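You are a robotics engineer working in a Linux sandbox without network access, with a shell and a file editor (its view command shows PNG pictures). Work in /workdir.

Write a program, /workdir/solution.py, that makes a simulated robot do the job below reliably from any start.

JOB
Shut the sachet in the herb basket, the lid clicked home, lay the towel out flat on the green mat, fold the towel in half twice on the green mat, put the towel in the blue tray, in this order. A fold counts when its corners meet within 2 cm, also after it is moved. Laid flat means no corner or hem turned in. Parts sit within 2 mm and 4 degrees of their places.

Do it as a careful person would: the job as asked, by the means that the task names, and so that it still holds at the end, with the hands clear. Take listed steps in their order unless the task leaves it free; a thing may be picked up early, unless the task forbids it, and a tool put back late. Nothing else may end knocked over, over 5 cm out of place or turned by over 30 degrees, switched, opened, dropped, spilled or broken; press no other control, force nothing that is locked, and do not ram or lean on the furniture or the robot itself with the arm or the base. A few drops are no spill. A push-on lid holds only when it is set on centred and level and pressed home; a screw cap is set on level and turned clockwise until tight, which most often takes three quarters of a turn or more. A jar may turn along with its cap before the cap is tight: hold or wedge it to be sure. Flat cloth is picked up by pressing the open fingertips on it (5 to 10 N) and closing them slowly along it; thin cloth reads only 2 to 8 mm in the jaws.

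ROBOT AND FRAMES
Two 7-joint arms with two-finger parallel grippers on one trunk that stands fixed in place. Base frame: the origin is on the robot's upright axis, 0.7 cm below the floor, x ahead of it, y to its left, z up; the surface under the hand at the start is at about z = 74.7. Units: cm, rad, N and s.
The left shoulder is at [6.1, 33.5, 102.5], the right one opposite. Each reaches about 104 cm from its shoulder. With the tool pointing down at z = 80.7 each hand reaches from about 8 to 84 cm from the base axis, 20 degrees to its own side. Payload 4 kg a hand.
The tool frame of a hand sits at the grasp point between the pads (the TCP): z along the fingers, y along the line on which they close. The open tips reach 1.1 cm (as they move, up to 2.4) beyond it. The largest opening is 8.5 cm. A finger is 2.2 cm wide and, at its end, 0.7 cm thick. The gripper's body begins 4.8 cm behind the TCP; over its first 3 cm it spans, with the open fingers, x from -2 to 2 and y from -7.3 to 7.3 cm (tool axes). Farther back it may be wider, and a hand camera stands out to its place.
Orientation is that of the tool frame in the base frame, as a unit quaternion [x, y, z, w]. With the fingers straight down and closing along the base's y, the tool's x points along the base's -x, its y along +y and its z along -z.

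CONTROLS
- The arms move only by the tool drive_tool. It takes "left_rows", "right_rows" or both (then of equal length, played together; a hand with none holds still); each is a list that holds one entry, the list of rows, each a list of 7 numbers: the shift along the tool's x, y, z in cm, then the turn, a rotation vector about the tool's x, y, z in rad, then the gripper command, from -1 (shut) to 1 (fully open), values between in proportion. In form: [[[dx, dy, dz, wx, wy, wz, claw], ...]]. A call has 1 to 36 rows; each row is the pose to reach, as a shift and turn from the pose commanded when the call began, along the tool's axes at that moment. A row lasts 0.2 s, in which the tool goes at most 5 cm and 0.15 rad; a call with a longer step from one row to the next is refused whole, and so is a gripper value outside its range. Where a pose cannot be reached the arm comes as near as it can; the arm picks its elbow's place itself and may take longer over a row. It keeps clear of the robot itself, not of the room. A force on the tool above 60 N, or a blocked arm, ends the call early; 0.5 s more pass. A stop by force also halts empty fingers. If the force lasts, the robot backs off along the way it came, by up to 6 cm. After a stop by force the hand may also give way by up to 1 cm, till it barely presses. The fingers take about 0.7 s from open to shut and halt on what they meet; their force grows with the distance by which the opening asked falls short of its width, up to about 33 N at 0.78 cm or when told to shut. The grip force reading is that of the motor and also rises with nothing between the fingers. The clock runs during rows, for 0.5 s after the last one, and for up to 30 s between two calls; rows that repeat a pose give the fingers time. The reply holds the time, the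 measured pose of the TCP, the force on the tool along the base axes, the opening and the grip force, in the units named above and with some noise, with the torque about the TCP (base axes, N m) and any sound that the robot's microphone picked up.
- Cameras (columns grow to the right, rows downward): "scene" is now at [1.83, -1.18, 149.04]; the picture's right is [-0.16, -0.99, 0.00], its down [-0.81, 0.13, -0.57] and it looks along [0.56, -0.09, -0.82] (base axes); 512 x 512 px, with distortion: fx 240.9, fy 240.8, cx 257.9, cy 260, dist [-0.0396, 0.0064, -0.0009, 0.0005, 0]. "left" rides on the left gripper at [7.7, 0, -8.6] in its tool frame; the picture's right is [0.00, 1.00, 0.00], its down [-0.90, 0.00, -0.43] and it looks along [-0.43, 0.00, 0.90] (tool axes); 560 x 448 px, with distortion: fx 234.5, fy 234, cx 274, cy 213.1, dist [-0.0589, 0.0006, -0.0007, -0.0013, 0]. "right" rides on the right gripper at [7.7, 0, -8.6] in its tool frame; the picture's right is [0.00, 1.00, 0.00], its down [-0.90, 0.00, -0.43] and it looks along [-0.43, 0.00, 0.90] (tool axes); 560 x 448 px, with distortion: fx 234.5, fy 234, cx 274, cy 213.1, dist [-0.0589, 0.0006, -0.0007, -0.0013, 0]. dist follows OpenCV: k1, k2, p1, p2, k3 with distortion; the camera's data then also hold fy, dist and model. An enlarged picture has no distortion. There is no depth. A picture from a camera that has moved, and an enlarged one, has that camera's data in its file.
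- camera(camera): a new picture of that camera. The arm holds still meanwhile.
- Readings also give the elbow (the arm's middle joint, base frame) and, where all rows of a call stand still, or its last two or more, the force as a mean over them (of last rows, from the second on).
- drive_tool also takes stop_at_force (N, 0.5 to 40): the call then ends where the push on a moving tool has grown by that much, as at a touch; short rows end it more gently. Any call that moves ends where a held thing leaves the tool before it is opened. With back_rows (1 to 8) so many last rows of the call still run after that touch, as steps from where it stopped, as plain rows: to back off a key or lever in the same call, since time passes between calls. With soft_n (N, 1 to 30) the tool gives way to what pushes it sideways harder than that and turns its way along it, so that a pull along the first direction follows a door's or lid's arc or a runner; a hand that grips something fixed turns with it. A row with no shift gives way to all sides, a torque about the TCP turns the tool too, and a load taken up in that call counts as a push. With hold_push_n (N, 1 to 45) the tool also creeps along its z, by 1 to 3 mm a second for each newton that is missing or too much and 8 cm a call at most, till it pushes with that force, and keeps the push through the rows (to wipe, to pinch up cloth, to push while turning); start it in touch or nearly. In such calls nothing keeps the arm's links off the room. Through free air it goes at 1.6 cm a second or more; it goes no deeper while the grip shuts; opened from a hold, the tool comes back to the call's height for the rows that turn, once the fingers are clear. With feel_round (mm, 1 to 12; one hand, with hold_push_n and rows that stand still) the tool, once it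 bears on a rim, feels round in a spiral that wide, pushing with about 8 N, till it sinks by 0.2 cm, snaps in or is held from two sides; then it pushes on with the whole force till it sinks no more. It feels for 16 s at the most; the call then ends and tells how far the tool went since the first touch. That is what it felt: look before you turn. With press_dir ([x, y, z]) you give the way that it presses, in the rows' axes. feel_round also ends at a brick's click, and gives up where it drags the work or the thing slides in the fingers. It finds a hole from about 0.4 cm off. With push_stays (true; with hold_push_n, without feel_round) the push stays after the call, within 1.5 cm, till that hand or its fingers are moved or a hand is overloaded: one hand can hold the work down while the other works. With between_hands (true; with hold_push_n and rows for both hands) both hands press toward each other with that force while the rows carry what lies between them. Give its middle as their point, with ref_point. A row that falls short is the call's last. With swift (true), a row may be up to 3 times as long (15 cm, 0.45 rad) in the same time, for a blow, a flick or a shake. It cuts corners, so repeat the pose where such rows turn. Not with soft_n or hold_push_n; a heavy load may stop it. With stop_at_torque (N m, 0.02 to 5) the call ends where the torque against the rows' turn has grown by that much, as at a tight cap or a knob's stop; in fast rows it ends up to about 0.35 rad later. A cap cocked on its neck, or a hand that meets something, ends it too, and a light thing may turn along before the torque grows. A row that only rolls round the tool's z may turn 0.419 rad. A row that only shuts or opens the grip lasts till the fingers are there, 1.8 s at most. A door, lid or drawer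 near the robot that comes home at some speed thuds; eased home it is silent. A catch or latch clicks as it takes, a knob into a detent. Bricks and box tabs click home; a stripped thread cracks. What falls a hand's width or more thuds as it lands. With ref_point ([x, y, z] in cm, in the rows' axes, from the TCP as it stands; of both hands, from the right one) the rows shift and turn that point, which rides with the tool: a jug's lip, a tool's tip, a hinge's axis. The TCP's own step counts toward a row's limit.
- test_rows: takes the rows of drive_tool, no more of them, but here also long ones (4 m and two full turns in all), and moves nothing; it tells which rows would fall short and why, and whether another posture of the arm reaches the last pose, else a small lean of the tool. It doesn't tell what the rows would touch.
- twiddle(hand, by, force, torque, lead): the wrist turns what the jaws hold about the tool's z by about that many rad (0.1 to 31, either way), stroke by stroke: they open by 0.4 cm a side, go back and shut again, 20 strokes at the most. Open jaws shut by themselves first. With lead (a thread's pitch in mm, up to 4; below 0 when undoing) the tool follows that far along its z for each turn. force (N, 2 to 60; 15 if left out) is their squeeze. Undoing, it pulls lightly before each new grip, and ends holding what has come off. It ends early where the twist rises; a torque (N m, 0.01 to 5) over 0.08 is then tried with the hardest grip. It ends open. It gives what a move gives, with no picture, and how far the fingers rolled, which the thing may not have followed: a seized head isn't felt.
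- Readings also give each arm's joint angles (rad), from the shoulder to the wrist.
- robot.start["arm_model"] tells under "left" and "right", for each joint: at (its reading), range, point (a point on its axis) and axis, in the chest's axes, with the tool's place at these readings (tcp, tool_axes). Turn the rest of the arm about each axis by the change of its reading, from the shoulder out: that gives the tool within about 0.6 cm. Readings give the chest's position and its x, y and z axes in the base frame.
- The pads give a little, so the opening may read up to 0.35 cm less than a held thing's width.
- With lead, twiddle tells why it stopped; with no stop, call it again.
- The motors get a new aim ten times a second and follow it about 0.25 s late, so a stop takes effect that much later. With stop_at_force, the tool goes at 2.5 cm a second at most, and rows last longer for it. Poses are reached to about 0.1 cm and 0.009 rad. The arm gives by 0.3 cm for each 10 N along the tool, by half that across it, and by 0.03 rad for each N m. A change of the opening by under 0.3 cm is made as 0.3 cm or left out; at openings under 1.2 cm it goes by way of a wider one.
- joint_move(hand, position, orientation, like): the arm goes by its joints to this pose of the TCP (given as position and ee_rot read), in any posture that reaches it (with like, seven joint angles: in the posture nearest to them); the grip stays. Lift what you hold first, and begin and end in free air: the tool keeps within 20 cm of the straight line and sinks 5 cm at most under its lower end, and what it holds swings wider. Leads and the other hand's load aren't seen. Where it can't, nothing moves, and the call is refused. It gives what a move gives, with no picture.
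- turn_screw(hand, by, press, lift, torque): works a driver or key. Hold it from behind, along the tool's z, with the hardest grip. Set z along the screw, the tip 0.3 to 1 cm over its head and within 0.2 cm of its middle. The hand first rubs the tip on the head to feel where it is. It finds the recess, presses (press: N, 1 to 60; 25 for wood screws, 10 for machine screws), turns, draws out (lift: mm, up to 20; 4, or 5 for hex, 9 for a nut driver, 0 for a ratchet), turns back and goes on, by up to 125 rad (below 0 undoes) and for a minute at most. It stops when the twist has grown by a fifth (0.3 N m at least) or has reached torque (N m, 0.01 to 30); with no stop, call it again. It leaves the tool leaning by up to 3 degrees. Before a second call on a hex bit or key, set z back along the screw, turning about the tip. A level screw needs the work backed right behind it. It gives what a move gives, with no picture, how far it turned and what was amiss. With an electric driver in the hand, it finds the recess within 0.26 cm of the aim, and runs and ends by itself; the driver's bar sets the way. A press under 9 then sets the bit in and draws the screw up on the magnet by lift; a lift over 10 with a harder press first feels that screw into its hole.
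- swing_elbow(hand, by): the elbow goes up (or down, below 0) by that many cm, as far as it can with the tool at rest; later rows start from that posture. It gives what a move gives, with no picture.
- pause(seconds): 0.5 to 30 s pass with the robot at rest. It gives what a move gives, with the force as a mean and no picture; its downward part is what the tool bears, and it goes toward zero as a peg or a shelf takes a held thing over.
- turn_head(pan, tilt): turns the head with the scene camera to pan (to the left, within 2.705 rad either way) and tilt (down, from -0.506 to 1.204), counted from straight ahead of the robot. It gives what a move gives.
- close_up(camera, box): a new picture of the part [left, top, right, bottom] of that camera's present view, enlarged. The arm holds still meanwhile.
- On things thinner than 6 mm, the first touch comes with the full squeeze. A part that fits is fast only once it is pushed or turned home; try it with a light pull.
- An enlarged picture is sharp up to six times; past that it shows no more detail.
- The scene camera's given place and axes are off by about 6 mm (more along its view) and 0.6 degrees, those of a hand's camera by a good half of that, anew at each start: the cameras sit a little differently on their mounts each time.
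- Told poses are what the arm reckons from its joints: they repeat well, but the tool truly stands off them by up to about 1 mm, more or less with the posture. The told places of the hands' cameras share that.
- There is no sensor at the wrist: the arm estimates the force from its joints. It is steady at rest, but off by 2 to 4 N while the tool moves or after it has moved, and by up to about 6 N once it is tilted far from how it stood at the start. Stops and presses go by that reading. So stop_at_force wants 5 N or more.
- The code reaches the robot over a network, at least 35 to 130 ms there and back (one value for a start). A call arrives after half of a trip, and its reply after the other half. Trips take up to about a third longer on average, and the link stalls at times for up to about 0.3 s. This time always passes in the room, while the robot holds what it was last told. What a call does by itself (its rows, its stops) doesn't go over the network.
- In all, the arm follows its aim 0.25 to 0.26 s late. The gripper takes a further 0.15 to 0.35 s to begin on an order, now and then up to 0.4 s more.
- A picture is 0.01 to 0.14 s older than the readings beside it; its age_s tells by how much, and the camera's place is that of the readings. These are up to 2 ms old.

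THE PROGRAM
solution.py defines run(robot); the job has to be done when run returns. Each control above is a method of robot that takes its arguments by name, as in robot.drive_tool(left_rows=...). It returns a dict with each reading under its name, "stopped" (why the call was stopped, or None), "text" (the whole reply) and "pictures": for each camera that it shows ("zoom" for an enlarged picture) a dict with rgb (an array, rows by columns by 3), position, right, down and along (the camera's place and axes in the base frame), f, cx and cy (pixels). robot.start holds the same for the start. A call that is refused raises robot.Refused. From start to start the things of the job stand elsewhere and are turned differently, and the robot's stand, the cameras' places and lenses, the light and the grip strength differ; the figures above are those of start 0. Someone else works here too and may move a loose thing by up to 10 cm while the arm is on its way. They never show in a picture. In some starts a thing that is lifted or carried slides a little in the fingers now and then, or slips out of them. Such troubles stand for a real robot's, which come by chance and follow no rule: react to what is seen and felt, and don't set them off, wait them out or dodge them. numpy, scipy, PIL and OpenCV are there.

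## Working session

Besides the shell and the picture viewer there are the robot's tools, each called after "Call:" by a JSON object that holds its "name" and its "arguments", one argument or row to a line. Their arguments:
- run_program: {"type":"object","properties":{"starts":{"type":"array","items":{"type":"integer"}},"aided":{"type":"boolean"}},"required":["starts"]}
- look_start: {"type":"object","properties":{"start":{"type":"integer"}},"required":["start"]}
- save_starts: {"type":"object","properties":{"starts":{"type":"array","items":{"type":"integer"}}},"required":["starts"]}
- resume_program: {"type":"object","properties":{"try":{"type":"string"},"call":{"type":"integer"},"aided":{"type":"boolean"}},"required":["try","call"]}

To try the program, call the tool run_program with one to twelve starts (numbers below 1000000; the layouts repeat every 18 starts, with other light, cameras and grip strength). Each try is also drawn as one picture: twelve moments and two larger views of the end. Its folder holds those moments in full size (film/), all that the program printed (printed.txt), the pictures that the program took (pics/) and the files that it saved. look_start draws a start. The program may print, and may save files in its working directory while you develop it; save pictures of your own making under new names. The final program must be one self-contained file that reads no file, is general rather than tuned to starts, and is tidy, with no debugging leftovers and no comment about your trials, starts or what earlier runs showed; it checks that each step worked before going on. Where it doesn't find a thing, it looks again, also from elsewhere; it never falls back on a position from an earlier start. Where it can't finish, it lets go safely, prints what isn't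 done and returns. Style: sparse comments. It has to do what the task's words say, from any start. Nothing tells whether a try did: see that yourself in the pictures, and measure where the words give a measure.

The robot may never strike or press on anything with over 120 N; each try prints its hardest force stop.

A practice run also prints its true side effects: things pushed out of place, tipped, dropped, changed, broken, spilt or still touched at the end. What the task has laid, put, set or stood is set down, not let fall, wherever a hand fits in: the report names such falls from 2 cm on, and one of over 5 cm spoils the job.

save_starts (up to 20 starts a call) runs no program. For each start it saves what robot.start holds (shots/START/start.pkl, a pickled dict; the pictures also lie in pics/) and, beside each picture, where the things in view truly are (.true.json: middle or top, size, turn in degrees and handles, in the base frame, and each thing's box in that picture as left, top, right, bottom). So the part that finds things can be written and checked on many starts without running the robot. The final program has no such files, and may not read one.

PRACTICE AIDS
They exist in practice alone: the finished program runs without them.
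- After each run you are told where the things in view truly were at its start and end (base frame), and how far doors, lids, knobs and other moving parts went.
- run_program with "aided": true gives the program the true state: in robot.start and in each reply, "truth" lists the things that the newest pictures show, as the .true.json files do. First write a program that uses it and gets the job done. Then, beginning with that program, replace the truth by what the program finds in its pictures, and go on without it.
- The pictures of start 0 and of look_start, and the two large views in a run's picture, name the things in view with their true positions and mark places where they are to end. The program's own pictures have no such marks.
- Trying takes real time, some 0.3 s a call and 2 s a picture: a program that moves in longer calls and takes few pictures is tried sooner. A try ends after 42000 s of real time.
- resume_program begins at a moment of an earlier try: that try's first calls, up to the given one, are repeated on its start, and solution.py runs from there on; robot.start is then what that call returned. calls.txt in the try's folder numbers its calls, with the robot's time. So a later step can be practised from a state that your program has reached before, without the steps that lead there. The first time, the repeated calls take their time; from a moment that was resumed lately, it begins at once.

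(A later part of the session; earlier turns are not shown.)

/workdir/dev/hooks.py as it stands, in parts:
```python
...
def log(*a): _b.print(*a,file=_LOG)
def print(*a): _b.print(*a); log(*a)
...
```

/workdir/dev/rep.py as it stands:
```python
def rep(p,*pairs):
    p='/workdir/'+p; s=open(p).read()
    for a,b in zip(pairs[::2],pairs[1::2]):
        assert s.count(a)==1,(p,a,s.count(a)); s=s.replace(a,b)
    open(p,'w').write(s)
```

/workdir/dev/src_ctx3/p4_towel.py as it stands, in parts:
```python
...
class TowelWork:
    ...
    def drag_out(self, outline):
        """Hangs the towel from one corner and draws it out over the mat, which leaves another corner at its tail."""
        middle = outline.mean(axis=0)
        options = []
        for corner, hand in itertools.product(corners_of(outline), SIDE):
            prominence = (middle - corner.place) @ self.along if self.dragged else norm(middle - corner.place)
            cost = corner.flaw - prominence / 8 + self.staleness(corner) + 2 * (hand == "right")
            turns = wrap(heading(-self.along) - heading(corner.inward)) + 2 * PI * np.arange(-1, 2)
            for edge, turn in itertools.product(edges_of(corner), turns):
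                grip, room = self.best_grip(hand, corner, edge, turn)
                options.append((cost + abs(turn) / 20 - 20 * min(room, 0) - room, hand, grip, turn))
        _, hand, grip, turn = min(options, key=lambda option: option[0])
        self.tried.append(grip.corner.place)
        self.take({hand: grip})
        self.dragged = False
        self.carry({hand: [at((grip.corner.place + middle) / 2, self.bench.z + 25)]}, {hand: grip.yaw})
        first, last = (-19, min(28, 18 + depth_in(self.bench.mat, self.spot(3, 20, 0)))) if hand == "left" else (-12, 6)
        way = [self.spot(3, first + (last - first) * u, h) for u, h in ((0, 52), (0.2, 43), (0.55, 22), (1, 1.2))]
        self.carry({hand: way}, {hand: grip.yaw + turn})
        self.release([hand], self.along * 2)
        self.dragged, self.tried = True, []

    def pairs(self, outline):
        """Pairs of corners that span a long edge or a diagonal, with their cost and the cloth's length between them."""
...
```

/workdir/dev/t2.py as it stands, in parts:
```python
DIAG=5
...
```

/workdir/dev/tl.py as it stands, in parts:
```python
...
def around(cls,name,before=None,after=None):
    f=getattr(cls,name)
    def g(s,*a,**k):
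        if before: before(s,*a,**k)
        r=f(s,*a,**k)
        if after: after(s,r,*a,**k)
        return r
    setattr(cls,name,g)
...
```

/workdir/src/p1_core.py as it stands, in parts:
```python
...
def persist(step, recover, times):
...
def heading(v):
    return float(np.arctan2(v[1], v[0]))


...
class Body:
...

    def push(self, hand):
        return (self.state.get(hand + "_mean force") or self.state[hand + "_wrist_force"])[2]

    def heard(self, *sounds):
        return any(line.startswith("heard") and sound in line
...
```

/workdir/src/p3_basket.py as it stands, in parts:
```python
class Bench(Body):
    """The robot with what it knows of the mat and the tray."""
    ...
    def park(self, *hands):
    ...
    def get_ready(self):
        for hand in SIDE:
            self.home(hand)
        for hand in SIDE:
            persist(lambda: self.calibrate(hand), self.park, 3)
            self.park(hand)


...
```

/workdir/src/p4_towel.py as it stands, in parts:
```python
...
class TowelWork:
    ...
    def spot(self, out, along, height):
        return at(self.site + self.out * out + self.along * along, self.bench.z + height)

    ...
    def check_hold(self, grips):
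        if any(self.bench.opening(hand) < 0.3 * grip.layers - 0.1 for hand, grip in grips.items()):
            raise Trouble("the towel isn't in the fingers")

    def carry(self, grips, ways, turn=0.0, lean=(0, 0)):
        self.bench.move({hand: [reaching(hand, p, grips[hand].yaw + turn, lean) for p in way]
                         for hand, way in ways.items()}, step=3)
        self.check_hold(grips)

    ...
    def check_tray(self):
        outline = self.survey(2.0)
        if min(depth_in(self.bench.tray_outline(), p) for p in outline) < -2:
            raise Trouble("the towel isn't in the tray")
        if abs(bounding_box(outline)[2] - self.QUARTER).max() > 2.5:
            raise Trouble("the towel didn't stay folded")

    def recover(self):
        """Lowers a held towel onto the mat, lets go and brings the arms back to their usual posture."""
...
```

```bash
cd /workdir && cat src/p3_basket.py
```

```text
class Bench(Body):
    """The robot with what it knows of the mat and the tray."""

    def __init__(self, robot):
        super().__init__(robot)
        self.z = 74.5  # a guess until the mat has been felt
        self.mat = self.tray = self.tray_axis = self.basket = None
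        self.postures = {}

    def rest_pose(self, hand):
        return pose([33, 50 * SIDE[hand], 104], 0.3 * SIDE[hand])

    def park(self, *hands):
        ways = {}
        for hand in hands or SIDE:
            now, rest = self.pose(hand), self.rest_pose(hand)
            if norm(now[:3] - rest[:3]) > 2:
                rise = max(0.0, self.z + 15 - now[2])
                ways[hand] = [reaching(hand, self.tips(hand) + UP * rise, now[3], now[4:6], now[6]), rest]
        if ways:
            with contextlib.suppress(Trouble):
                self.move(ways)
        for hand in ways:
            if abs(self.joints(hand) - self.postures[hand]).max() > 0.6:
                self.home(hand)

    def home(self, hand):
        q = self.rest_pose(hand)
        self.call("joint_move", hand=hand, position=q[:3].tolist(), like=[-0.5 * SIDE[hand], 0.2, 0, 1.7, 0, 1.2, 0],
                  orientation=Rotation.from_matrix(tool_axes(q)).as_quat().tolist())
        self.postures.setdefault(hand, self.joints(hand))

    def scene_views(self, target):
        """The head camera's view, then others turned about the target."""
        yield self.look("scene")
        for pan in (0, 0.3, -0.3):
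            self.call("turn_head", pan=heading(target) + pan, tilt=0.96)
            yield self.look("scene")

    def find_bench(self):
        for view in self.scene_views((60, -10)):
            self.mat = find_mat(view, self.z)
            tray = None if self.mat is None else find_tray(view, self.z, self.mat)
            if tray is not None:
                self.tray, self.tray_axis = tray
                return view
        raise Trouble("the mat and the tray are not to be seen")

    def tray_outline(self, margin=0.0):
        return rectangle(self.tray, self.tray_axis, TRAY_SIZE + 2 * margin)

    def inspect_tray(self, hand):
        """Takes a closer look at the tray and at the shut basket in it."""
        self.find_bench()
        yaw = heading(outward(hand, self.tray))
        q = reaching(hand, at(self.tray, self.z + 36), yaw, opening=WIDE)
        self.go(hand, q)
        view = self.look(hand)
        self.tray, self.tray_axis = find_tray(view, self.z, self.mat) or (self.tray, self.tray_axis)
        lid = find_part(view, "lid", self.z + TRAY_FLOOR + LID_SEAT, self.basket, 12, 0.5)
        self.basket = self.basket if lid is None else lid

    def bare_spot(self, hand, view):
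        xs, ys = np.arange(15, 95.0), np.arange(-70, 70.0)
        grid = np.stack([*np.meshgrid(xs, ys), np.full((len(ys), len(xs)), self.z)], -1)
        bare = cv2.remap(np.uint8(colours(view.rgb)["mat"]), np.float32(view.project(grid)), None, cv2.INTER_NEAREST)
        room = ndimage.distance_transform_edt(np.pad(cv2.medianBlur(bare, 3), 1))[1:-1, 1:-1]
        away = np.linalg.norm(grid[..., :2] - shoulder(hand)[:2], axis=-1)
        score = np.where((away > 35) & (away < 76), np.minimum(room, 10) - away / 30, -9)
        return grid.reshape(-1, 3)[np.argmax(score), :2]

    def calibrate(self, hand):
        """Feels the mat's height and finds how the hand's camera sits on its mount."""
        spot = self.bare_spot(hand, self.find_bench())
        yaw = heading(outward(hand, spot))
        lean = least_lean(hand, [at(spot, self.z), at(spot, self.z + 12)], yaw)
        self.go(hand, *(tips_at(at(spot, self.z + h), yaw, lean) for h in (12, 2.5)))
        if not self.go(hand, tips_at(at(spot, self.z - 3.5), yaw, lean), step=0.25, stop_at_force=7):
            raise Trouble("the mat wasn't felt")
        self.z = self.tips(hand)[2] - 1.1 * np.sin(norm(lean))
        above = moved(self.pose(hand), UP * 1.0, opening=WIDE)
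        self.drive({hand: [moved(above, opening=0), above]})
        fingers = self.position(hand) + finger_outline(self.opening(hand)) @ self.axes(hand).T
        around = fingers + np.array(list(itertools.product((-0.8, 0.8), repeat=3)))[:, None]
        offset = camera_offset(self.zoom(hand, self.look(hand), around.reshape(-1, 3)), fingers)
        if offset is None:
            raise Trouble("the fingertips weren't made out")
        self.mount_error[hand] = self.axes(hand).T @ offset

    def get_ready(self):
        for hand in SIDE:
            self.home(hand)
        for hand in SIDE:
            persist(lambda: self.calibrate(hand), self.park, 3)
            self.park(hand)


class BasketWork:
    """The right hand puts the sachet into the basket and presses the lid on."""

    HAND = "right"
    GRIPS = {"sachet": (2.2, 3.15), "lid": (1.45, 1.6)}  # the fingertips' height over the foot, the width held

    def __init__(self, bench):
        self.bench = bench
        self.floor = bench.z + TRAY_FLOOR
        self.places = {}
        self.yaw, self.lean = 0.0, np.zeros(2)
        self.view = self.put_back = None

    def over(self, xy, height, opening):
        return tips_at(at(xy, self.floor + height), self.yaw, self.lean, opening)

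    def overviews(self):
        bench, hand = self.bench, self.HAND
        bench.park()
        view = bench.find_bench()
        yield bench.zoom("scene", view, [at(p, bench.z + 2) for p in bench.tray_outline(7)])
        for turn in (0, 1.2, -1.2):
            yaw = heading(outward(hand, bench.tray)) + turn
            bench.go(hand, reaching(hand, at(bench.tray, bench.z + 28), yaw, opening=WIDE))
            yield bench.look(hand)

    def survey(self, *names):
        for view in self.overviews():
            for name in set(names) - set(self.places):
                foot = find_part(view, name, self.floor, self.bench.tray, 32, 0.5)
                if foot is not None:
                    self.places[name] = foot
            if set(names) <= set(self.places):
                break
        else:
            raise Trouble("not found: " + ", ".join(set(names) - set(self.places)))
        middle = np.mean(list(self.places.values()), axis=0)[:2]
        ahead = heading(outward(self.HAND, middle))
        self.yaw = ahead + np.clip(wrap(heading(middle - self.bench.tray) - ahead), -1.8, 1.8)
        self.lean = least_lean(self.HAND, [p + UP * h for p in self.places.values() for h in (1, 10)], self.yaw)

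    def inspect(self, name, height=9.0, opening=WIDE):
        """Looks down on a part from close by, following it if it has been moved."""
        aim = self.places.pop(name)
        for _ in range(3):
            self.bench.go(self.HAND, over_view(self.over(aim, height, opening), aim))
            self.view = self.bench.look(self.HAND)
            foot = find_part(self.view, name, self.floor, aim, 14, 0.2, any_height=True)
            if foot is None:
                break
            if norm(foot[:2] - aim[:2]) < 1.6:
                self.places[name] = foot
                return foot
            aim = foot
        raise Trouble(f"the {name} isn't where it was")

    def locate(self, name):
        if name in self.places:
            with contextlib.suppress(Trouble):
                return self.inspect(name)
        self.survey(name)
        return self.inspect(name)

    def take(self, name):
        bench, hand = self.bench, self.HAND
        height, width = self.GRIPS[name]
        foot = self.locate(name)
        level = 0.0 if depth_in(bench.tray_outline(), foot) > 0 else -TRAY_FLOOR
        if name == "lid" and foot[2] > self.floor + 2.5:
            level = LID_SEAT + 0.5
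        grasp = moved(self.over(foot, level + height, width), opening=width + 2.2)
        bench.go(hand, moved(grasp, UP * 5), moved(grasp, UP * 2))
        if bench.go(hand, grasp, step=0.5, stop_at_force=10) and bench.position(hand)[2] > grasp[2] + 0.5:
            raise Trouble(f"the fingers met something on their way to the {name}")
        self.put_back = grasp
        bench.grip(0, hand)
        if abs(bench.opening(hand) - width) > 0.6:
            raise Trouble(f"the {name} isn't in the fingers")
        bench.go(hand, self.over(foot, height + max(BASKET_HEIGHT + 0.4, level + 1.5), 0), step=2.5)

    def bring_over_basket(self, name):
        height = self.GRIPS[name][0] + BASKET_HEIGHT
        basket = self.inspect("basket", height + 0.6, 0)
        self.bench.go(self.HAND, self.over(basket - 4.5 * at(towards(self.yaw), 0), height + 1.2, 0),
                      self.over(basket, height + 1.2, 0), step=2.5)
        return basket

    def sachet_is_in(self):
        basket = self.locate("basket")
        u, v = self.view.project([at(basket[:2] + p, self.floor + 3.6) for p in COMPASS]).astype(int).T
        return colours(self.view.rgb)["olive"][v, u].mean() > 0.6

    def insert_sachet(self):
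        bench, hand = self.bench, self.HAND
        if self.sachet_is_in():
            return
        self.take("sachet")
        low = self.over(self.bring_over_basket("sachet"), BASKET_HEIGHT + 0.05, 0)
        if bench.go(hand, low, step=0.4, stop_at_force=7) and bench.position(hand)[2] > low[2] + 1.2:
            raise Trouble("the sachet didn't go into the basket")
        self.let_go(5.0)
        if not self.sachet_is_in():
            raise Trouble("the sachet isn't in the basket")

    def shut_lid(self):
        bench, hand = self.bench, self.HAND
        if "basket" not in self.places:
            self.locate("basket")
        self.take("lid")
        home = self.over(self.bring_over_basket("lid"), LID_SEAT + self.GRIPS["lid"][0], 0)
        bench.go(hand, moved(home, -UP * 0.8), step=0.25, stop_at_force=7)
        presses = [{"hold_push_n": 22}, {"hold_push_n": 35, "feel_round": 4}, {"hold_push_n": 45}]
        on_rim = bench.position(hand)[2] > home[2] + 0.45
        for press in presses[int(on_rim):]:
            if bench.heard("snap", "click") or bench.opening(hand) < 1:
                break
            bench.drive({hand: [bench.pose(hand)] * 8}, press_dir=(-bench.axes(hand)[2]).tolist(), **press)
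        if not bench.heard("snap", "click"):
            raise Trouble("the lid didn't click")
        bench.basket = self.places["basket"]
        with contextlib.suppress(Trouble):
            self.let_go(4.0)

    def let_go(self, opening):
        bench, hand = self.bench, self.HAND
        self.put_back = None
        bench.grip(opening, hand)
        bench.go(hand, self.over(bench.tips(hand), 9, opening))

    def recover(self):
        """Lifts the hand and sets a held part back where it stood."""
        bench, hand = self.bench, self.HAND
        bench.go(hand, moved(bench.pose(hand), UP * max(0.0, self.floor + 8 - bench.tips(hand)[2])))
        if self.put_back is not None and bench.asked[hand] == 0 and bench.opening(hand) > 1.0:
            place = moved(self.put_back, opening=0)
            bench.go(hand, moved(place, UP * (bench.position(hand)[2] - place[2])))
            bench.go(hand, place, step=0.5, stop_at_force=7)
            self.let_go(bench.opening(hand) + 2)

    def run(self):
        with contextlib.suppress(Trouble):
            self.survey("sachet", "basket", "lid")
        persist(self.insert_sachet, self.recover, 6)
        persist(self.shut_lid, self.recover, 6)
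```

```bash
cd /workdir && head -c 29000 src/p4_towel.py
```

```text
Grip = collections.namedtuple("Grip", "corner edge yaw inset layers")


class TowelWork:
    """Spreads the towel, folds it twice and lays it in the tray."""

    SIZE = np.array([39.7, 29.6])
    HALF, QUARTER = np.array([40.3, 15.6]), np.array([21.3, 16.2])
    LAYER = 0.45
    BITES = {1: (3.0, 0.45), 2: (4.2, 0.8), 4: (5.8, 1.45)}  # by layers: how far in and how high a finger pins them

    def __init__(self, bench):
        self.bench = bench
        self.site, self.out = self.choose_site()
        self.along = left_of(self.out)
        self.tried = []
        self.moves = []

    def choose_site(self):
        """Middle and outward axis of a place for the flat towel: on the mat, off the tray, within reach."""
        mat, tray = self.bench.mat, self.bench.tray_outline()

        def merit(x, y, turn):
            middle = np.array([x, y])
            far_left, near_left, near_right, far_right = box = rectangle(middle, towards(turn), self.SIZE[::-1])
            room = min(*(min(depth_in(mat, p), -depth_in(tray, p) - 2) for p in box),
                       *(-depth_in(box, p) - 2 for p in tray))
            wrists = {"left": (far_left + [5, 0], near_left, near_right + [5, -10]), "right": (far_right, middle)}
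            spans = np.array([norm(p - shoulder(hand)[:2]) for hand in SIDE for p in wrists[hand]])
            margins = np.r_[(room - 4) / 1.5, (72 - spans) / 2, (spans - 30) / 3]
            return -np.exp(-margins).sum() - turn ** 2

        x, y, turn = max(itertools.product(range(42, 66), range(-10, 40, 2), np.arange(-0.4, 0.41, 0.1)),
                         key=lambda option: merit(*option))
        return np.array([x, y], float), towards(turn)

    def spot(self, out, along, height):
        return at(self.site + self.out * out + self.along * along, self.bench.z + height)

    def survey(self, height=LAYER):
        bench = self.bench
        bench.park()
        z = bench.z + height
        for view in bench.scene_views(self.site):
            outline = find_towel(view, z, bench.mat)
            if outline is not None:
                around = [at(p + 5 * d, z) for p in outline[::10] for d in COMPASS[::12]]
                outline = find_towel(bench.zoom("scene", view, around), z, bench.mat)
            if outline is not None:
                return outline
        raise Trouble("the towel isn't to be seen")

    def corner_near(self, hand, place):
        """The corner as the hand's camera sees it."""
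        view, z = self.bench.look(hand), self.bench.z + self.LAYER
        outline = find_towel(view, z, self.bench.mat)
        fingers = view.project(self.bench.tips(hand))[1]
        corners = [] if outline is None else [
            c for c in corners_of(outline) if norm(c.place - place) < 6 and 12 < view.project(at(c.place, z))[1] < fingers - 35]
        if not corners:
            raise Trouble("the towel isn't where it was")
        return min(corners, key=lambda c: c.flaw + norm(c.place - place) / 2)

    def pin_of(self, grip):
        """Where the inner finger pins the cloth, and the way in from the edge."""
        inward = left_of(grip.edge) * np.copysign(1, grip.corner.inward @ left_of(grip.edge))
        inset = max(grip.inset, 2.4 / np.tan(np.clip(grip.corner.angle, 0.7, 1.5)))
        return grip.corner.place + inset * grip.edge + self.BITES[grip.layers][0] * inward, inward

    def sweep(self, hand, grip):
        """Poses in which one fingertip rests on the cloth while the other sweeps its edge in along the ground."""
        (pin, inward), (depth, height) = self.pin_of(grip), self.BITES[grip.layers]
        pin = at(pin, self.bench.z + height + TRAY_FLOOR * (depth_in(self.bench.tray_outline(), pin) > 0))
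        sideways = least_lean(hand, [pin, pin + UP * 6], grip.yaw, inward * 0.2, level=True) - inward * 0.2
        poses = []
        for opening in np.arange(depth + 1.2, height + 0.75, -0.4):
            lean = sideways + inward * np.arcsin(height / (opening + 0.7))
            q = tips_at(pin + UP * 1.1 * np.sin(norm(sideways)), grip.yaw, lean, opening)
            closing = tool_axes(q)[:, 1]
            poses.append(moved(q, -closing * np.copysign(opening / 2, closing[:2] @ inward)))
        return poses

    def best_grip(self, hand, corner, edge, turn, inset):
        """The grip at a corner that leaves room for a later turn, and its ease."""
        def room(grip):
            poses = self.sweep(hand, grip)
            after = 2.2 - abs(grip.yaw + turn - heading(outward(hand, self.spot(0, 18 * SIDE[hand], 0))))
            reach = min(ease(hand, moved(poses[0], UP * 4)), ease(hand, poses[-1]), 0.55 - norm(poses[0][4:6]))
            before = 2.25 - abs(grip.yaw - heading(outward(hand, corner.place)))
            return min(reach, before, after, 0.05) - 0.01 * (towards(grip.yaw) @ edge)

        grip = max((Grip(corner, edge, heading(edge) + k * PI, inset, 1) for k in (-1, 0, 1)), key=room)
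        return grip, room(grip)

    def inspect(self, grips):
        """The grips with their corners as seen from straight above."""
        for _ in range(3):
            ways = {}
            for hand, (corner, _, yaw, *_) in grips.items():
                q = reaching(hand, at(corner.place - 6 * towards(yaw), self.bench.z + 9), yaw, opening=5)
                ways[hand] = [over_view(q, corner.place)]
            self.bench.move(ways)
            seen = {hand: grip._replace(corner=self.corner_near(hand, grip.corner.place)) for hand, grip in grips.items()}
            if all(norm(seen[hand].corner.place - grips[hand].corner.place) < 2.5 for hand in grips):
                return seen
            grips = seen
        raise Trouble("the towel's corner isn't clear")

    def take(self, grips):
        bench = self.bench
        sweeps = {hand: self.sweep(hand, grip) for hand, grip in grips.items()}
        bench.move({hand: [moved(poses[0], UP * h) for h in (6, 2.5)] for hand, poses in sweeps.items()})
        for hand, poses in sweeps.items():
            bench.go(hand, moved(poses[0], -UP * 0.4), step=0.4, stop_at_force=6)
            level = bench.position(hand)[2] - poses[0][2] - 0.1
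            sweeps[hand] = [moved(q, UP * level) for q in poses]
        bench.drive(sweeps)
        bench.grip(0, *grips)
        self.check_hold(grips)

    def check_hold(self, grips):
        if any(self.bench.opening(hand) < 0.3 * grip.layers - 0.1 for hand, grip in grips.items()):
            raise Trouble("the towel isn't in the fingers")

    def carry(self, grips, ways, turn=0.0, lean=(0, 0)):
        self.bench.move({hand: [reaching(hand, p, grips[hand].yaw + turn, lean) for p in way]
                         for hand, way in ways.items()}, step=3)
        self.check_hold(grips)

    def release(self, hands, away):
        bench = self.bench
        bench.grip(5, *hands)
        poses = {hand: bench.pose(hand) for hand in hands}
        bench.move({hand: [reaching(hand, bench.tips(hand) + at(away, 2.5), q[3], q[4:6], 5)]
                    for hand, q in poses.items()}, step=1.5)

    def staleness(self, corner):
        return 1.5 * sum(norm(corner.place - place) < 3 for place in self.tried)

    def drag_out(self, outline):
        """Hangs the towel from one corner and draws it out over the mat, which leaves another corner at its tail."""
        middle = outline.mean(axis=0)
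        options = []
        for corner, hand in itertools.product(corners_of(outline), SIDE):
            offset = middle - corner.place
            prominence = offset @ self.along if self.moves == ["drag"] else min(norm(offset), 15)
            cost = corner.flaw - prominence / 8 + self.staleness(corner) + 2 * (hand == "right")
            turns = wrap(heading(-self.along) - heading(corner.inward)) + 2 * PI * np.arange(-1, 2)
            for edge, turn in itertools.product(edges_of(corner), turns):
                grip, room = self.best_grip(hand, corner, edge, turn, 1.9)
                options.append((cost + abs(turn) / 20 - 20 * min(room, 0) - room, hand, grip, turn))
        if not options:
            raise Trouble("the towel shows no corner")
        _, hand, grip, turn = min(options, key=lambda option: option[0])
        self.tried.append(grip.corner.place)
        grips = self.inspect({hand: grip})
        self.take(grips)
        self.moves = []
        self.carry(grips, {hand: [at((grip.corner.place + middle) / 2, self.bench.z + 25)]})
        first, last = (-19, min(28, 15 + depth_in(self.bench.mat, self.spot(3, 20, 0)))) if hand == "left" else (-12, 6)
        profile = ((0, 52), (0.2, 43), (0.55, 22), (1, 1.2))
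        self.carry(grips, {hand: [self.spot(3, first + (last - first) * u, h) for u, h in profile]}, turn)
        self.release(grips, self.along * 2)
        self.moves, self.tried = ["drag"], []

    def pairs(self, outline):
        """Pairs of corners that span a long edge or a diagonal, with their cost."""
        corners = [c for c in corners_of(outline) if c.angle < 2.2 and c.flaw < 2.5]
        edge_tries = 5 if area(outline) > 0.75 * self.SIZE.prod() else 2
        for a, b in itertools.permutations(corners, 2):
            gap, way = norm(b.place - a.place), unit(b.place - a.place)
            across = (outline - a.place) @ left_of(way)
            if across.max() < -across.min():
                continue
            cost = a.flaw + b.flaw + self.staleness(a) + self.staleness(b)
            askew = np.arccos(np.clip([edges_of(a)[0] @ way, -edges_of(b)[1] @ way], -1, 1))
            if (-5.5 < gap - self.SIZE[0] < 2 and across.max() > 20
                    and min(4 * askew + [a.flaw, b.flaw]) < 1.8 and askew.max() < 0.85):
                if self.moves.count("edge") < edge_tries:
                    yield cost - across.min() / 8 + abs(gap - self.SIZE[0]) / 3, a, b, "edge"
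            elif -7.5 < gap - norm(self.SIZE) < 4 and self.moves == ["drag"]:
                yield cost + 4 + abs(gap - norm(self.SIZE)) / 8, a, b, "diagonal"

    def pair_grips(self, left, right, span):
        """Both hands' grips and the turn that brings them side by side; None if out of reach."""
        line = unit(left.place - right.place)
        turn = wrap(heading(self.along) - heading(line))
        grips = {}
        for hand, corner in (("left", left), ("right", right)):
            # A diagonal is held beside its corners, so that they stay clear of the crease.
            edge, inset = (-SIDE[hand] * line, 1.9) if span == "edge" else (edges_of(corner)[hand == "left"], DIAG)
            grips[hand], room = self.best_grip(hand, corner, edge, turn, inset)
            if room < -0.04 or line[1] < -0.1:
                return None
        return grips, turn

    def lay_out(self, grips, turn, span, middle):
        """Hangs the towel between both hands and draws it out over the site."""
        self.tried += [grip.corner.place for grip in grips.values()]
        grips = self.inspect(grips)
        self.take(grips)
        self.moves.append(span)
        left, right = (grip.corner.place for grip in grips.values())
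        held = {hand: self.bench.tips(hand) for hand in SIDE}
        slack = (self.SIZE[0] if span == "edge" else norm(self.SIZE)) - norm(left - right)
        half = (norm(held["left"] - held["right"]) + np.clip(slack, -1, 3)) / 2
        self.carry(grips, {hand: [p + UP * 22] for hand, p in held.items()})
        side = np.copysign(1, (middle - left) @ left_of(right - left)) if span == "edge" else -1
        profile = ((20, 31), (13, 24), (-2, 10), (-12, 0.9))
        self.carry(grips, {hand: [self.spot(side * out, half * SIDE[hand], h) for out, h in profile] for hand in SIDE}, turn)
        self.release(grips, -side * self.out)
        self.tried = [self.spot(-side * 14.5, (half + 2) * SIDE[hand], 0)[:2] for hand in SIDE] if span == "edge" else []

    def spread(self, outline):
        for cost, a, b, span in sorted(self.pairs(outline), key=lambda pair: pair[0]):
            plan = self.pair_grips(a, b, span) or self.pair_grips(b, a, span)
            if cost < 8 and plan:
                return self.lay_out(*plan, span, outline.mean(axis=0))
        return self.drag_out(outline)

    def flat_edges(self, outline):
        """Grips at the near and the far edge if the towel lies flat on the mat within reach, else None."""
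        quad = quadrilateral(outline, self.SIZE)
        if quad is None or any(c.flaw > 1.3 or depth_in(self.bench.mat, c.place) < 1 for c in quad):
            return None
        plans = [self.pair_grips(*pair, "edge") for pair in (quad[:2], quad[:1:-1])]
        if not all(plans) or abs(plans[0][1]) > 0.35:
            return None
        near, far = (self.inspect(grips) for grips, _ in plans)
        corners = [grip.corner for grip in (near["left"], near["right"], far["right"], far["left"])]
        lengths = [norm(a.place - b.place) for a, b in zip(corners, corners[1:] + corners[:1])]
        return (near, far) if abs(lengths - np.tile(self.SIZE, 2)).max() < 1.3 else None

    def lay_flat(self):
        for _ in range(8):
            outline = self.survey()
            edges = self.flat_edges(outline)
            if edges:
                self.moves, self.tried = [], []
                return edges
            self.spread(outline)
        raise Trouble("the towel doesn't lie flat yet")

    def fold(self, grips, targets, way, top, height, tilt):
        """Carries the held corners over in an arc and lays them on the targets."""
        bench = self.bench
        ways = {hand: [] for hand in grips}
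        for (hand, grip), k in itertools.product(grips.items(), range(1, 9)):
            start, held = bench.pose(hand), bench.tips(hand)[:2]
            offset = held - grip.corner.place
            end = targets[hand] + offset - 2 * (offset @ way) * way
            u = (1 - np.cos(PI * k / 8)) / 4 + k / 16
            rise = 0.5 + (height - 0.5) * u + top * abs(np.sin(PI * k / 8)) ** 0.8
            lean = start[4:6] * max(0, 1 - k / 4) - way * tilt * max(0, k - 2) / 6
            ways[hand].append(reaching(hand, at(held + (end - held) * u, bench.z + rise), start[3], lean))
        bench.move(ways, step=3)
        self.check_hold(grips)

    def fold_lengthwise(self, near, far):
        along = unit(sum(SIDE[hand] * grip.corner.place for grips in (near, far) for hand, grip in grips.items()))
        way = left_of(along)
        self.take(far)
        # The upper layer gains length on the inside of the next fold, so it starts a little back.
        aim = -0.5 * along - 1.3 * way
        self.fold(far, {hand: grip.corner.place + aim for hand, grip in near.items()}, way, 9, 1.8, 0.35)
        self.release(far, way)

    def folded_corners(self, size, height):
        quad = quadrilateral(self.survey(height), size)
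        if quad is None:
            raise Trouble("the towel isn't folded evenly")
        return quad

    def fold_across(self):
        near_left, near_right, _, _ = self.folded_corners(self.HALF, 0.8)
        out = left_of(unit(near_right.place - near_left.place))
        grip, target = self.inspect({hand: Grip(corner, out, heading(out), 5.5, 2)
                                     for hand, corner in zip(SIDE, (near_left, near_right))}).values()
        way = unit(target.corner.place - grip.corner.place)
        self.bench.park("right")
        self.take({"left": grip})
        self.fold({"left": grip}, {"left": target.corner.place + 0.0 * way}, way, 13, 2.8, 0.5)
        self.release(["left"], 6 * way)

    def tray_plans(self, grip):
        """For each way round that the towel fits into the tray: its merit, the turn and where the fingers end."""
        bench = self.bench
        inward = self.pin_of(grip)[1]

        def room(middle, way):
            walls = min(depth_in(bench.tray_outline(-0.5), p) for p in rectangle(middle, way, self.QUARTER))
            basket = -depth_in(rectangle(middle + way, way, self.QUARTER + [2, 0]), bench.basket) - 2.8
            return min(walls, basket, 2.5) - norm(middle - bench.tray) / 50

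        spots = [bench.tray + a * bench.tray_axis + b * left_of(bench.tray_axis)
                 for a in np.arange(-9, 9.1, 0.5) for b in range(-4, 5)]
        for way in towards(heading(bench.tray_axis) + np.arange(4) * PI / 2).T:
            middle = max(spots, key=lambda p: room(p, way))
            turn = wrap(heading(-way) - heading(inward))
            end = (middle + (self.QUARTER[0] / 2 - self.BITES[4][0]) * way
                   + (grip.inset - self.QUARTER[1] / 2) * towards(heading(grip.edge) + turn))
            reach = min(ease("right", reaching("right", at(end - 14 * way, bench.z + 25), grip.yaw + turn)),
                        ease("right", tips_at(at(end + 4 * way, bench.z + 5), grip.yaw + turn, -0.5 * way)))
            yield room(middle, way) + 5 * min(reach, 0.1) - abs(turn) / 4, turn, end, way

    def put_away(self):
        bench, hand = self.bench, "right"
        near_left, near_right, _, _ = self.folded_corners(self.QUARTER, 1.5)
        bench.inspect_tray(hand)
        out = left_of(unit(near_right.place - near_left.place))
        grips = self.inspect({hand: Grip(near_right, out, heading(out), 5.5, 4)})
        _, turn, end, way = max(self.tray_plans(grips[hand]), key=lambda plan: plan[0])
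        pin, inward = self.pin_of(grips[hand])
        self.take(grips)
        self.carry(grips, {hand: [at(pin + s * inward, bench.z + h) for s, h in ((2, 9), (8, 17), (8, 25))]},
                   lean=0.4 * inward)
        profile = ((14, 25), (14, 17), (9, 13), (4, 7.5), (0, 3.2))
        self.carry(grips, {hand: [at(end - s * way, bench.z + h) for s, h in profile]}, turn, -0.5 * way)
        self.release(grips, 4 * way)

    def check_tray(self):
        outline = self.survey(2.0)
        if min(depth_in(self.bench.tray_outline(), p) for p in outline) < -2:
            raise Trouble("the towel isn't in the tray")
        if abs(bounding_box(outline)[2] - self.QUARTER).max() > 2.5:
            raise Trouble("the towel didn't stay folded")

    def recover(self):
        """Lowers a held towel onto the mat, lets go and brings the arms back to their usual posture."""
        bench = self.bench
        ways = {}
        for hand in SIDE:
            tips, yaw = bench.tips(hand), bench.pose(hand)[3]
            if bench.asked[hand] == 0 and bench.opening(hand) > 0.15 and tips[2] > bench.z + 6:
                place = self.spot(0, -8, 0) if depth_in(bench.tray_outline(3), tips) > 0 else tips
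                ways[hand] = [reaching(hand, at(place, z), yaw) for z in (tips[2], bench.z + 5)]
        if ways:
            with contextlib.suppress(Trouble):
                bench.move(ways, step=3)
        bench.grip(5, *SIDE)
        bench.park()

    def attempt(self):
        self.fold_lengthwise(*persist(self.lay_flat, self.recover, 6))
        persist(self.fold_across, self.recover, 3)
        persist(self.put_away, self.recover, 3)
        self.check_tray()
```

```bash
cd /workdir && cat dev/mk.sh dev/tl.py dev/t1.py dev/t2.py dev/sum.sh dev/res.sh dev/rep.py dev/hooks.py
```

```text
#!/bin/bash
cd /workdir; cat src/p*.py dev/hooks.py "$@" dev/tail.py > solution.py; python3 dev/lint.py; date
def tr(b):
    t=b.truth['towel']; return np.array(t['own_corners']),t['lies_open'],round(t['top_z']-b.z,1)
def around(cls,name,before=None,after=None):
    f=getattr(cls,name)
    def g(s,*a,**k):
        if before: before(s,*a,**k)
        r=f(s,*a,**k)
        if after: after(s,r,*a,**k)
        return r
    setattr(cls,name,g)
def snap(b,r=16,c=None):
    v=b.look('scene'); c=b.truth['towel']['centre'] if c is None else c
    b.zoom('scene',v,[np.add(c,d) for d in itertools.product((-r,r),(-r,r),(0,))])
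def _take(s,grips):
    C=tr(s.bench)[0][:,:2]; o=[]
    for h,(c,*_) in grips.items():
        d=np.linalg.norm(C-c.place,axis=1); o.append(f'{h[0]}:c{d.argmin()}+{d.min():.1f}')
    if not s.stage: log('>> take',*o)
def _took(s,r,grips):
    if s.stage: log('>> o',*[s.bench.opening(h) for h in grips])
    if s.stage=='T' and DETAIL: detail(s,'grip',grips)
def detail(s,tag,hands):
    b=s.bench; snap(b,9 if len(hands)==1 else 22,np.mean([b.tips(h) for h in hands],axis=0)); C=tr(b)[0][s.K]
    log('%%',s.stage,tag,*[fm(s,C[k]-C[1]) for k in (2,3,0)],'tips',*[fm(s,b.tips(h)-C[1]) for h in hands],*[b.opening(h) for h in hands])
DETAIL=True
TowelWork.stage=None
around(TowelWork,'take',_take,_took)
def _rel(s,hands,away):
    if s.stage and DETAIL: detail(s,'held',hands)
around(TowelWork,'release',_rel)
def _flat(w,o):
    w.stage=None; C,op,top=tr(w.bench)
    log('>> open',op,'top',top,'area',round(area(o)/1175,2),'true',np.linalg.norm(C-np.roll(C,1,0),axis=1))
around(TowelWork,'flat_edges',_flat)
def _cn(s,c,hand,place):
    C=tr(s.bench)[0]; k=np.linalg.norm(C[:,:2]-c.place,axis=1).argmin()
    log('corner',hand,k,'err',c.place-C[k,:2],'prior',place-C[k,:2],'h',round(C[k,2]-s.bench.z,1),'flaw',round(c.flaw,1))
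around(TowelWork,'corner_near',None,_cn)
def order(w):
    C=tr(w.bench)[0][:,:2]; m=C.mean(0)
    return [int(np.argmax((C-m)@(w.along*a+w.out*o))) for a,o in ((1,-1),(-1,-1),(-1,1),(1,1))]
def fm(w,d): return '(%.1f %.1f %.1f)'%(d[:2]@w.out,-d[:2]@w.along,d[2])
def rel(w,o,*a):
    if not w.stage: return
    C=tr(w.bench)[0][w.K]
    if w.stage=='T' and hasattr(w,'turn'): C=C@Rotation.from_rotvec([0,0,w.turn]).as_matrix()
    s=fm(w,C[3]-C[0])+fm(w,C[2]-C[1]) if w.stage=='F1' else ''.join(fm(w,C[k]-C[1]) for k in (2,3,0))+' max %.1f'%max(norm((a-b)[:2]) for a in C for b in C)
    log('>>',w.stage,s,'top',tr(w.bench)[2],bounding_box(o)[2].round(1))
around(TowelWork,'survey',None,rel)
def _f1(w,*a): w.K=order(w); w.stage='F1'; log('K',w.K)
around(TowelWork,'fold_lengthwise',_f1)
def _fc(w,r,size,h): w.stage='F2' if size[0]>30 else 'T'
around(TowelWork,'folded_corners',None,_fc)
def _carry(w,grips,ways,turn=0.0,lean=None): w.turn=turn
around(TowelWork,'carry',_carry)
def _tray(b,r,hand):
    t=b.truth['blue tray']; log('tray err',b.tray-(t.get('centre') or t.get('top'))[:2],b.basket[:2]-b.truth['herb basket']['centre'][:2])
around(Bench,'inspect_tray',None,_tray)
def run(robot):
    b=Bench(robot); b.get_ready()
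    log('z',round(b.z,2),b.mount_error['left'],b.mount_error['right'])
    BasketWork(b).run()
    w=TowelWork(b); log('site',w.site,round(heading(w.out),1))
    w.attempt()
DIAG=5
LIMIT=1300
def run(robot):
    global DIAG
    b=Bench(robot); b.get_ready()
    DIAG=[4.5,7.0][int(abs(robot.start['left_position'][0])*100)%2]
    log('z',round(b.z,2),b.mount_error['left'],b.mount_error['right']); log('>> DIAG',DIAG)
    w=TowelWork(b); log('site',w.site,round(heading(w.out),1))
    while True:
        try:
            o=w.survey(); _flat(w,o)
            if tr(b)[1]>0.94: w.moves=[]; w.drag_out(o)
            else: w.spread(o)
        except Trouble as e:
            log('>>',e); w.recover()
#!/bin/bash
cd /workdir; r=${1:-$(ls runs | tail -1 | cut -c1-3)}
for d in $(ls -d runs/${r}_* | sort -t t -k3 -n); do echo -n "${d#*start}: "; grep -E '^>>|left the tool|^EXC|trying again' $d/log.txt | grep -v -E "ended early: stopped.*left the" | sed -E 's/>> open ([0-9.]+) top.*/[\1]/; s/>> take//; s/.*left the tool.*/SLIP/; s/.*the towel isn.t in the fingers.*/EMPTY/; s/.*the towel isn.t where it was.*/MOVED/; s/>> //; s/:c//g; s/\+[01]\.[0-9]//g' | tr '\n' ' ' | tr -s ' '; echo; done; date
#!/bin/bash
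# res.sh run_dir script : build with the calibration of that run
cd /workdir; python3 - $1 > dev/_cal.py <<'P'
import re,sys
l=re.search(r'^z (.*)',open(f'/workdir/runs/{sys.argv[1]}/log.txt').read(),re.M)[1]
v=[float(x) for x in re.findall(r'-?[\d.]+',l)]
print(f'''def resume(robot):
    b=Bench(robot); b.z={v[0]}; b.mount_error['left']=np.array({v[1:4]}); b.mount_error['right']=np.array({v[4:7]})
    log('z',round(b.z,2),b.mount_error['left'],b.mount_error['right'])
    b.find_bench(); return b,TowelWork(b)
def snap(b,r=16,c=None):
    v=b.look('scene'); c=b.truth['towel']['centre'] if c is None else c
    b.zoom('scene',v,[np.add(c,d) for d in itertools.product((-r,r),(-r,r),(0,))])
''')
P
shift; dev/mk.sh dev/tl.py dev/_cal.py "$@"
def rep(p,*pairs):
    p='/workdir/'+p; s=open(p).read()
    for a,b in zip(pairs[::2],pairs[1::2]):
        assert s.count(a)==1,(p,a,s.count(a)); s=s.replace(a,b)
    open(p,'w').write(s)

# ---- dev hooks
import time as _time, traceback as _tb, builtins as _b
_T0=_time.time()
np.set_printoptions(precision=2,suppress=True,linewidth=200)
_LOG=open('log.txt','w',buffering=1)
def log(*a): _b.print(*a,file=_LOG)
def print(*a): _b.print(*a); log(*a)
_call=Body.call
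Body.n=0; Body.truth={}; VERBOSE=False; LIMIT=1800
def call(s,control,**k):
    s.n+=1
    if _time.time()-_T0>LIMIT: raise TimeoutError
    if control=='joint_move': log('home',k['hand'],s.joints(k['hand']))
    out=_call(s,control,**k)
    if out.get('truth'): s.truth={**s.truth,**{t['name']:t for t in out['truth']}}
    if control not in('camera','close_up'):
        l=s.state
        hs=[h for h in SIDE if h+'_rows' in k or k.get('hand')==h]
        extra=[x.replace("the force on the tool changed by as much as was asked","FORCE").split("; the commanded")[0][:170] for x in l['text'].split('\n') if x and not x.startswith(('left_','right_','time','chest','head','left joints','right joints','truth'))]
        (print if VERBOSE or any('FORCE' not in e for e in extra) else log)(f"#{s.n} t={l['time']:.1f}", *[f"| {h[0].upper()} {l[h+'_position']} F{l.get(h+'_mean force') or l[h+'_wrist_force']} o={l[h+'_opening']} g={l[h+'_gripper_force']}" for h in hs], *extra)
    else:
        t={t['name']:t for t in out.get('truth') or []}.get('towel')
        log(f"#{s.n} {control} {k['camera']}", (t['own_corners'],t['lies_open'],t['top_z']) if t else '')
    return out
Body.call=call
```

```bash
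cd /workdir && ls; ls tries 2>/dev/null | tail -30; cat dev/det.py dev/fails.py dev/lint.py
```

```text
dev
pics
runs
shots
solution.py
src
start0
import sys; sys.path.insert(0,'/workdir/dev')
from fails import *
def lab(f,crop=None):
    im=loadpic(f)['rgb'].copy()
    cv2.putText(im,f.split('/')[-3][4:]+' '+f.split('/')[-1][:-4],(2,18),0,0.7,(255,255,255),1); return im
if __name__=='__main__':
    fs=[]
    for d in sys.argv[4:]:
        fs+=[p[k] for p,k in before(d,sys.argv[1])]
    grid([lab(f) for f in fs],int(sys.argv[2]),scale=float(sys.argv[3]))
import sys; sys.path.insert(0,'/workdir/dev')
from corn import *
def before(d,pat):
    L=open(d+'/log.txt').read().split('\n')
    pics=sorted((p for p in glob.glob(d+'/pics/*.png') if '/000_' not in p),key=lambda p:int(os.path.basename(p).split('_')[0])); k=-1; out=[]
    for l in L:
        if re.match(r'#\d+ (camera|close_up)',l): k+=1
        if re.search(pat,l) and k<len(pics): out.append((pics,k))
    return out
def overlay(f):
    im=loadpic(f)['rgb'].copy(); m=colours(im)['towel']
    cs,_=cv2.findContours(np.uint8(m),cv2.RETR_LIST,cv2.CHAIN_APPROX_NONE); cv2.drawContours(im,cs,-1,(255,255,0),1)
    cv2.putText(im,f.split('/')[-3][4:]+' '+f.split('/')[-1][:-4],(2,14),0,0.5,(255,255,255),1); return im
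if __name__=='__main__':
    fs=[p[k] for d in sys.argv[3:] for p,k in before(d,sys.argv[1])[:int(sys.argv[2])]]
    grid([overlay(f) for f in fs],4,scale=0.75)
import symtable,builtins,ast,sys,re
src=open('/workdir/solution.py').read()
top=symtable.symtable(src,'s','exec'); G={s.get_name() for s in top.get_symbols() if s.is_assigned() or s.is_imported()}|set(dir(builtins))
def walk(t):
    for s in t.get_symbols():
        if s.is_global() and s.is_referenced() and s.get_name() not in G: print('UNDEFINED',s.get_name(),'in',t.get_name(),t.get_lineno())
    for c in t.get_children(): walk(c)
walk(top)
T=ast.parse(src)
have={n.name for n in ast.walk(T) if isinstance(n,ast.FunctionDef)}|{n.attr for n in ast.walk(T) if isinstance(n,ast.Attribute) and isinstance(n.ctx,ast.Store)}|{n.id for c in ast.walk(T) if isinstance(c,ast.ClassDef) for b in c.body if isinstance(b,(ast.Assign,ast.AnnAssign)) for n in ast.walk(b) if isinstance(n,ast.Name)}
for n in ast.walk(T):
    if isinstance(n,ast.Attribute) and (getattr(n.value,'id',None) in('self','bench') or getattr(n.value,'attr',None)=='bench') and n.attr not in have: print('NO ATTR',n.attr,n.lineno)
```

View /workdir/start0/pics/000_scene.png

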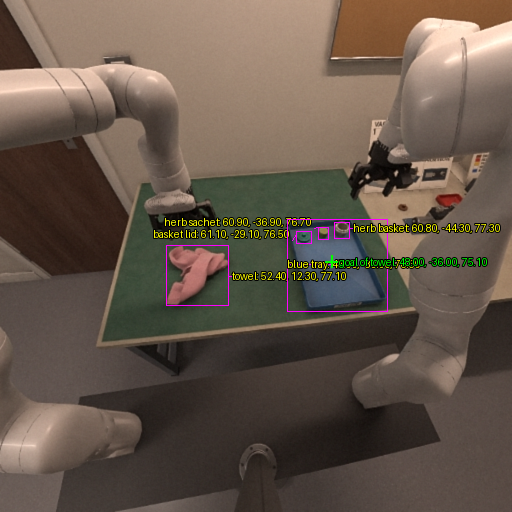

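```bash
cd /workdir && cp -r src dev/src_ctx4 && cat dev/tail.py && PYTHONPATH=dev python3 - <<'E'
from rep import rep
rep('src/p4_towel.py',
'hand == "left"], DIAG)','hand == "left"], 7.0)',
'aim = -0.5 * along - 1.3 * way','aim = -0.5 * along - 0.85 * way',
'target.corner.place + 0.0 * way','target.corner.place - 0.3 * way',
'''        profile = ((0, 52), (0.2, 43), (0.55, 22), (1, 1.2))
        self.carry(grips, {hand: [self.spot(3, first + (last - first) * u, h) for u, h in profile]}, turn)
''','''        way = [self.spot(3, first + (last - first) * u, h) for u, h in ((0, 52), (0.2, 43), (0.55, 22), (1, 1.2))]
        with contextlib.suppress(Trouble):  # nearly that high will do
            self.carry(grips, {hand: way[:1]}, turn)
        self.check_hold(grips)
        self.carry(grips, {hand: way[1:]}, turn)
''',
'''        self.check_tray()
''','''        self.check_tray()

    def run(self):
        persist(self.attempt, self.recover, 4)
''')
rep('src/p1_core.py','''    def push(self, hand):
        return (self.state.get(hand + "_mean force") or self.state[hand + "_wrist_force"])[2]

''','')
E
cat > src/p5_main.py <<'E'


def run(robot):
    bench = Bench(robot)
    to_do = {"shut the sachet in the basket": BasketWork, "fold the towel and put it in the tray": TowelWork}
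    try:
        bench.get_ready()
        for task, work in list(to_do.items()):
            work(bench).run()
            del to_do[task]
    except Trouble as trouble:
        print(f"Not done ({trouble}): " + "; ".join(to_do))
    with contextlib.suppress(Trouble):
        bench.park()
E
cat > dev/t1.py <<'E'
LIMIT=2700
def _rdy(b,r): log('z',round(b.z,2),b.mount_error['left'],b.mount_error['right'])
around(Bench,'get_ready',None,_rdy)
def _run(w): log('site',w.site,round(heading(w.out),1))
around(TowelWork,'run',_run)
E
dev/mk.sh dev/tl.py dev/t1.py
```

```text
_run=run
def run(robot):
    try: _run(robot)
    except Exception as e:
        print('EXC',repr(e),[(f.name,f.lineno) for f in _tb.extract_tb(e.__traceback__)][-5:])
    print('real',round(_time.time()-_T0))
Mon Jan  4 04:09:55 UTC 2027
```

```bash
cd /workdir && PYTHONPATH=dev python3 - <<'E'
from rep import rep
rep('src/p1_core.py','''        except Trouble as trouble:
            if not left:
                raise
            print(f"{trouble}; trying again")
        with contextlib.suppress(Trouble):
            recover()
''','''        except Trouble as trouble:
            with contextlib.suppress(Trouble):
                recover()
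            if not left:
                raise
            print(f"{trouble}; trying again")
''')
E
dev/mk.sh dev/tl.py dev/t1.py
```

```text
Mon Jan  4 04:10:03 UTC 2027
```

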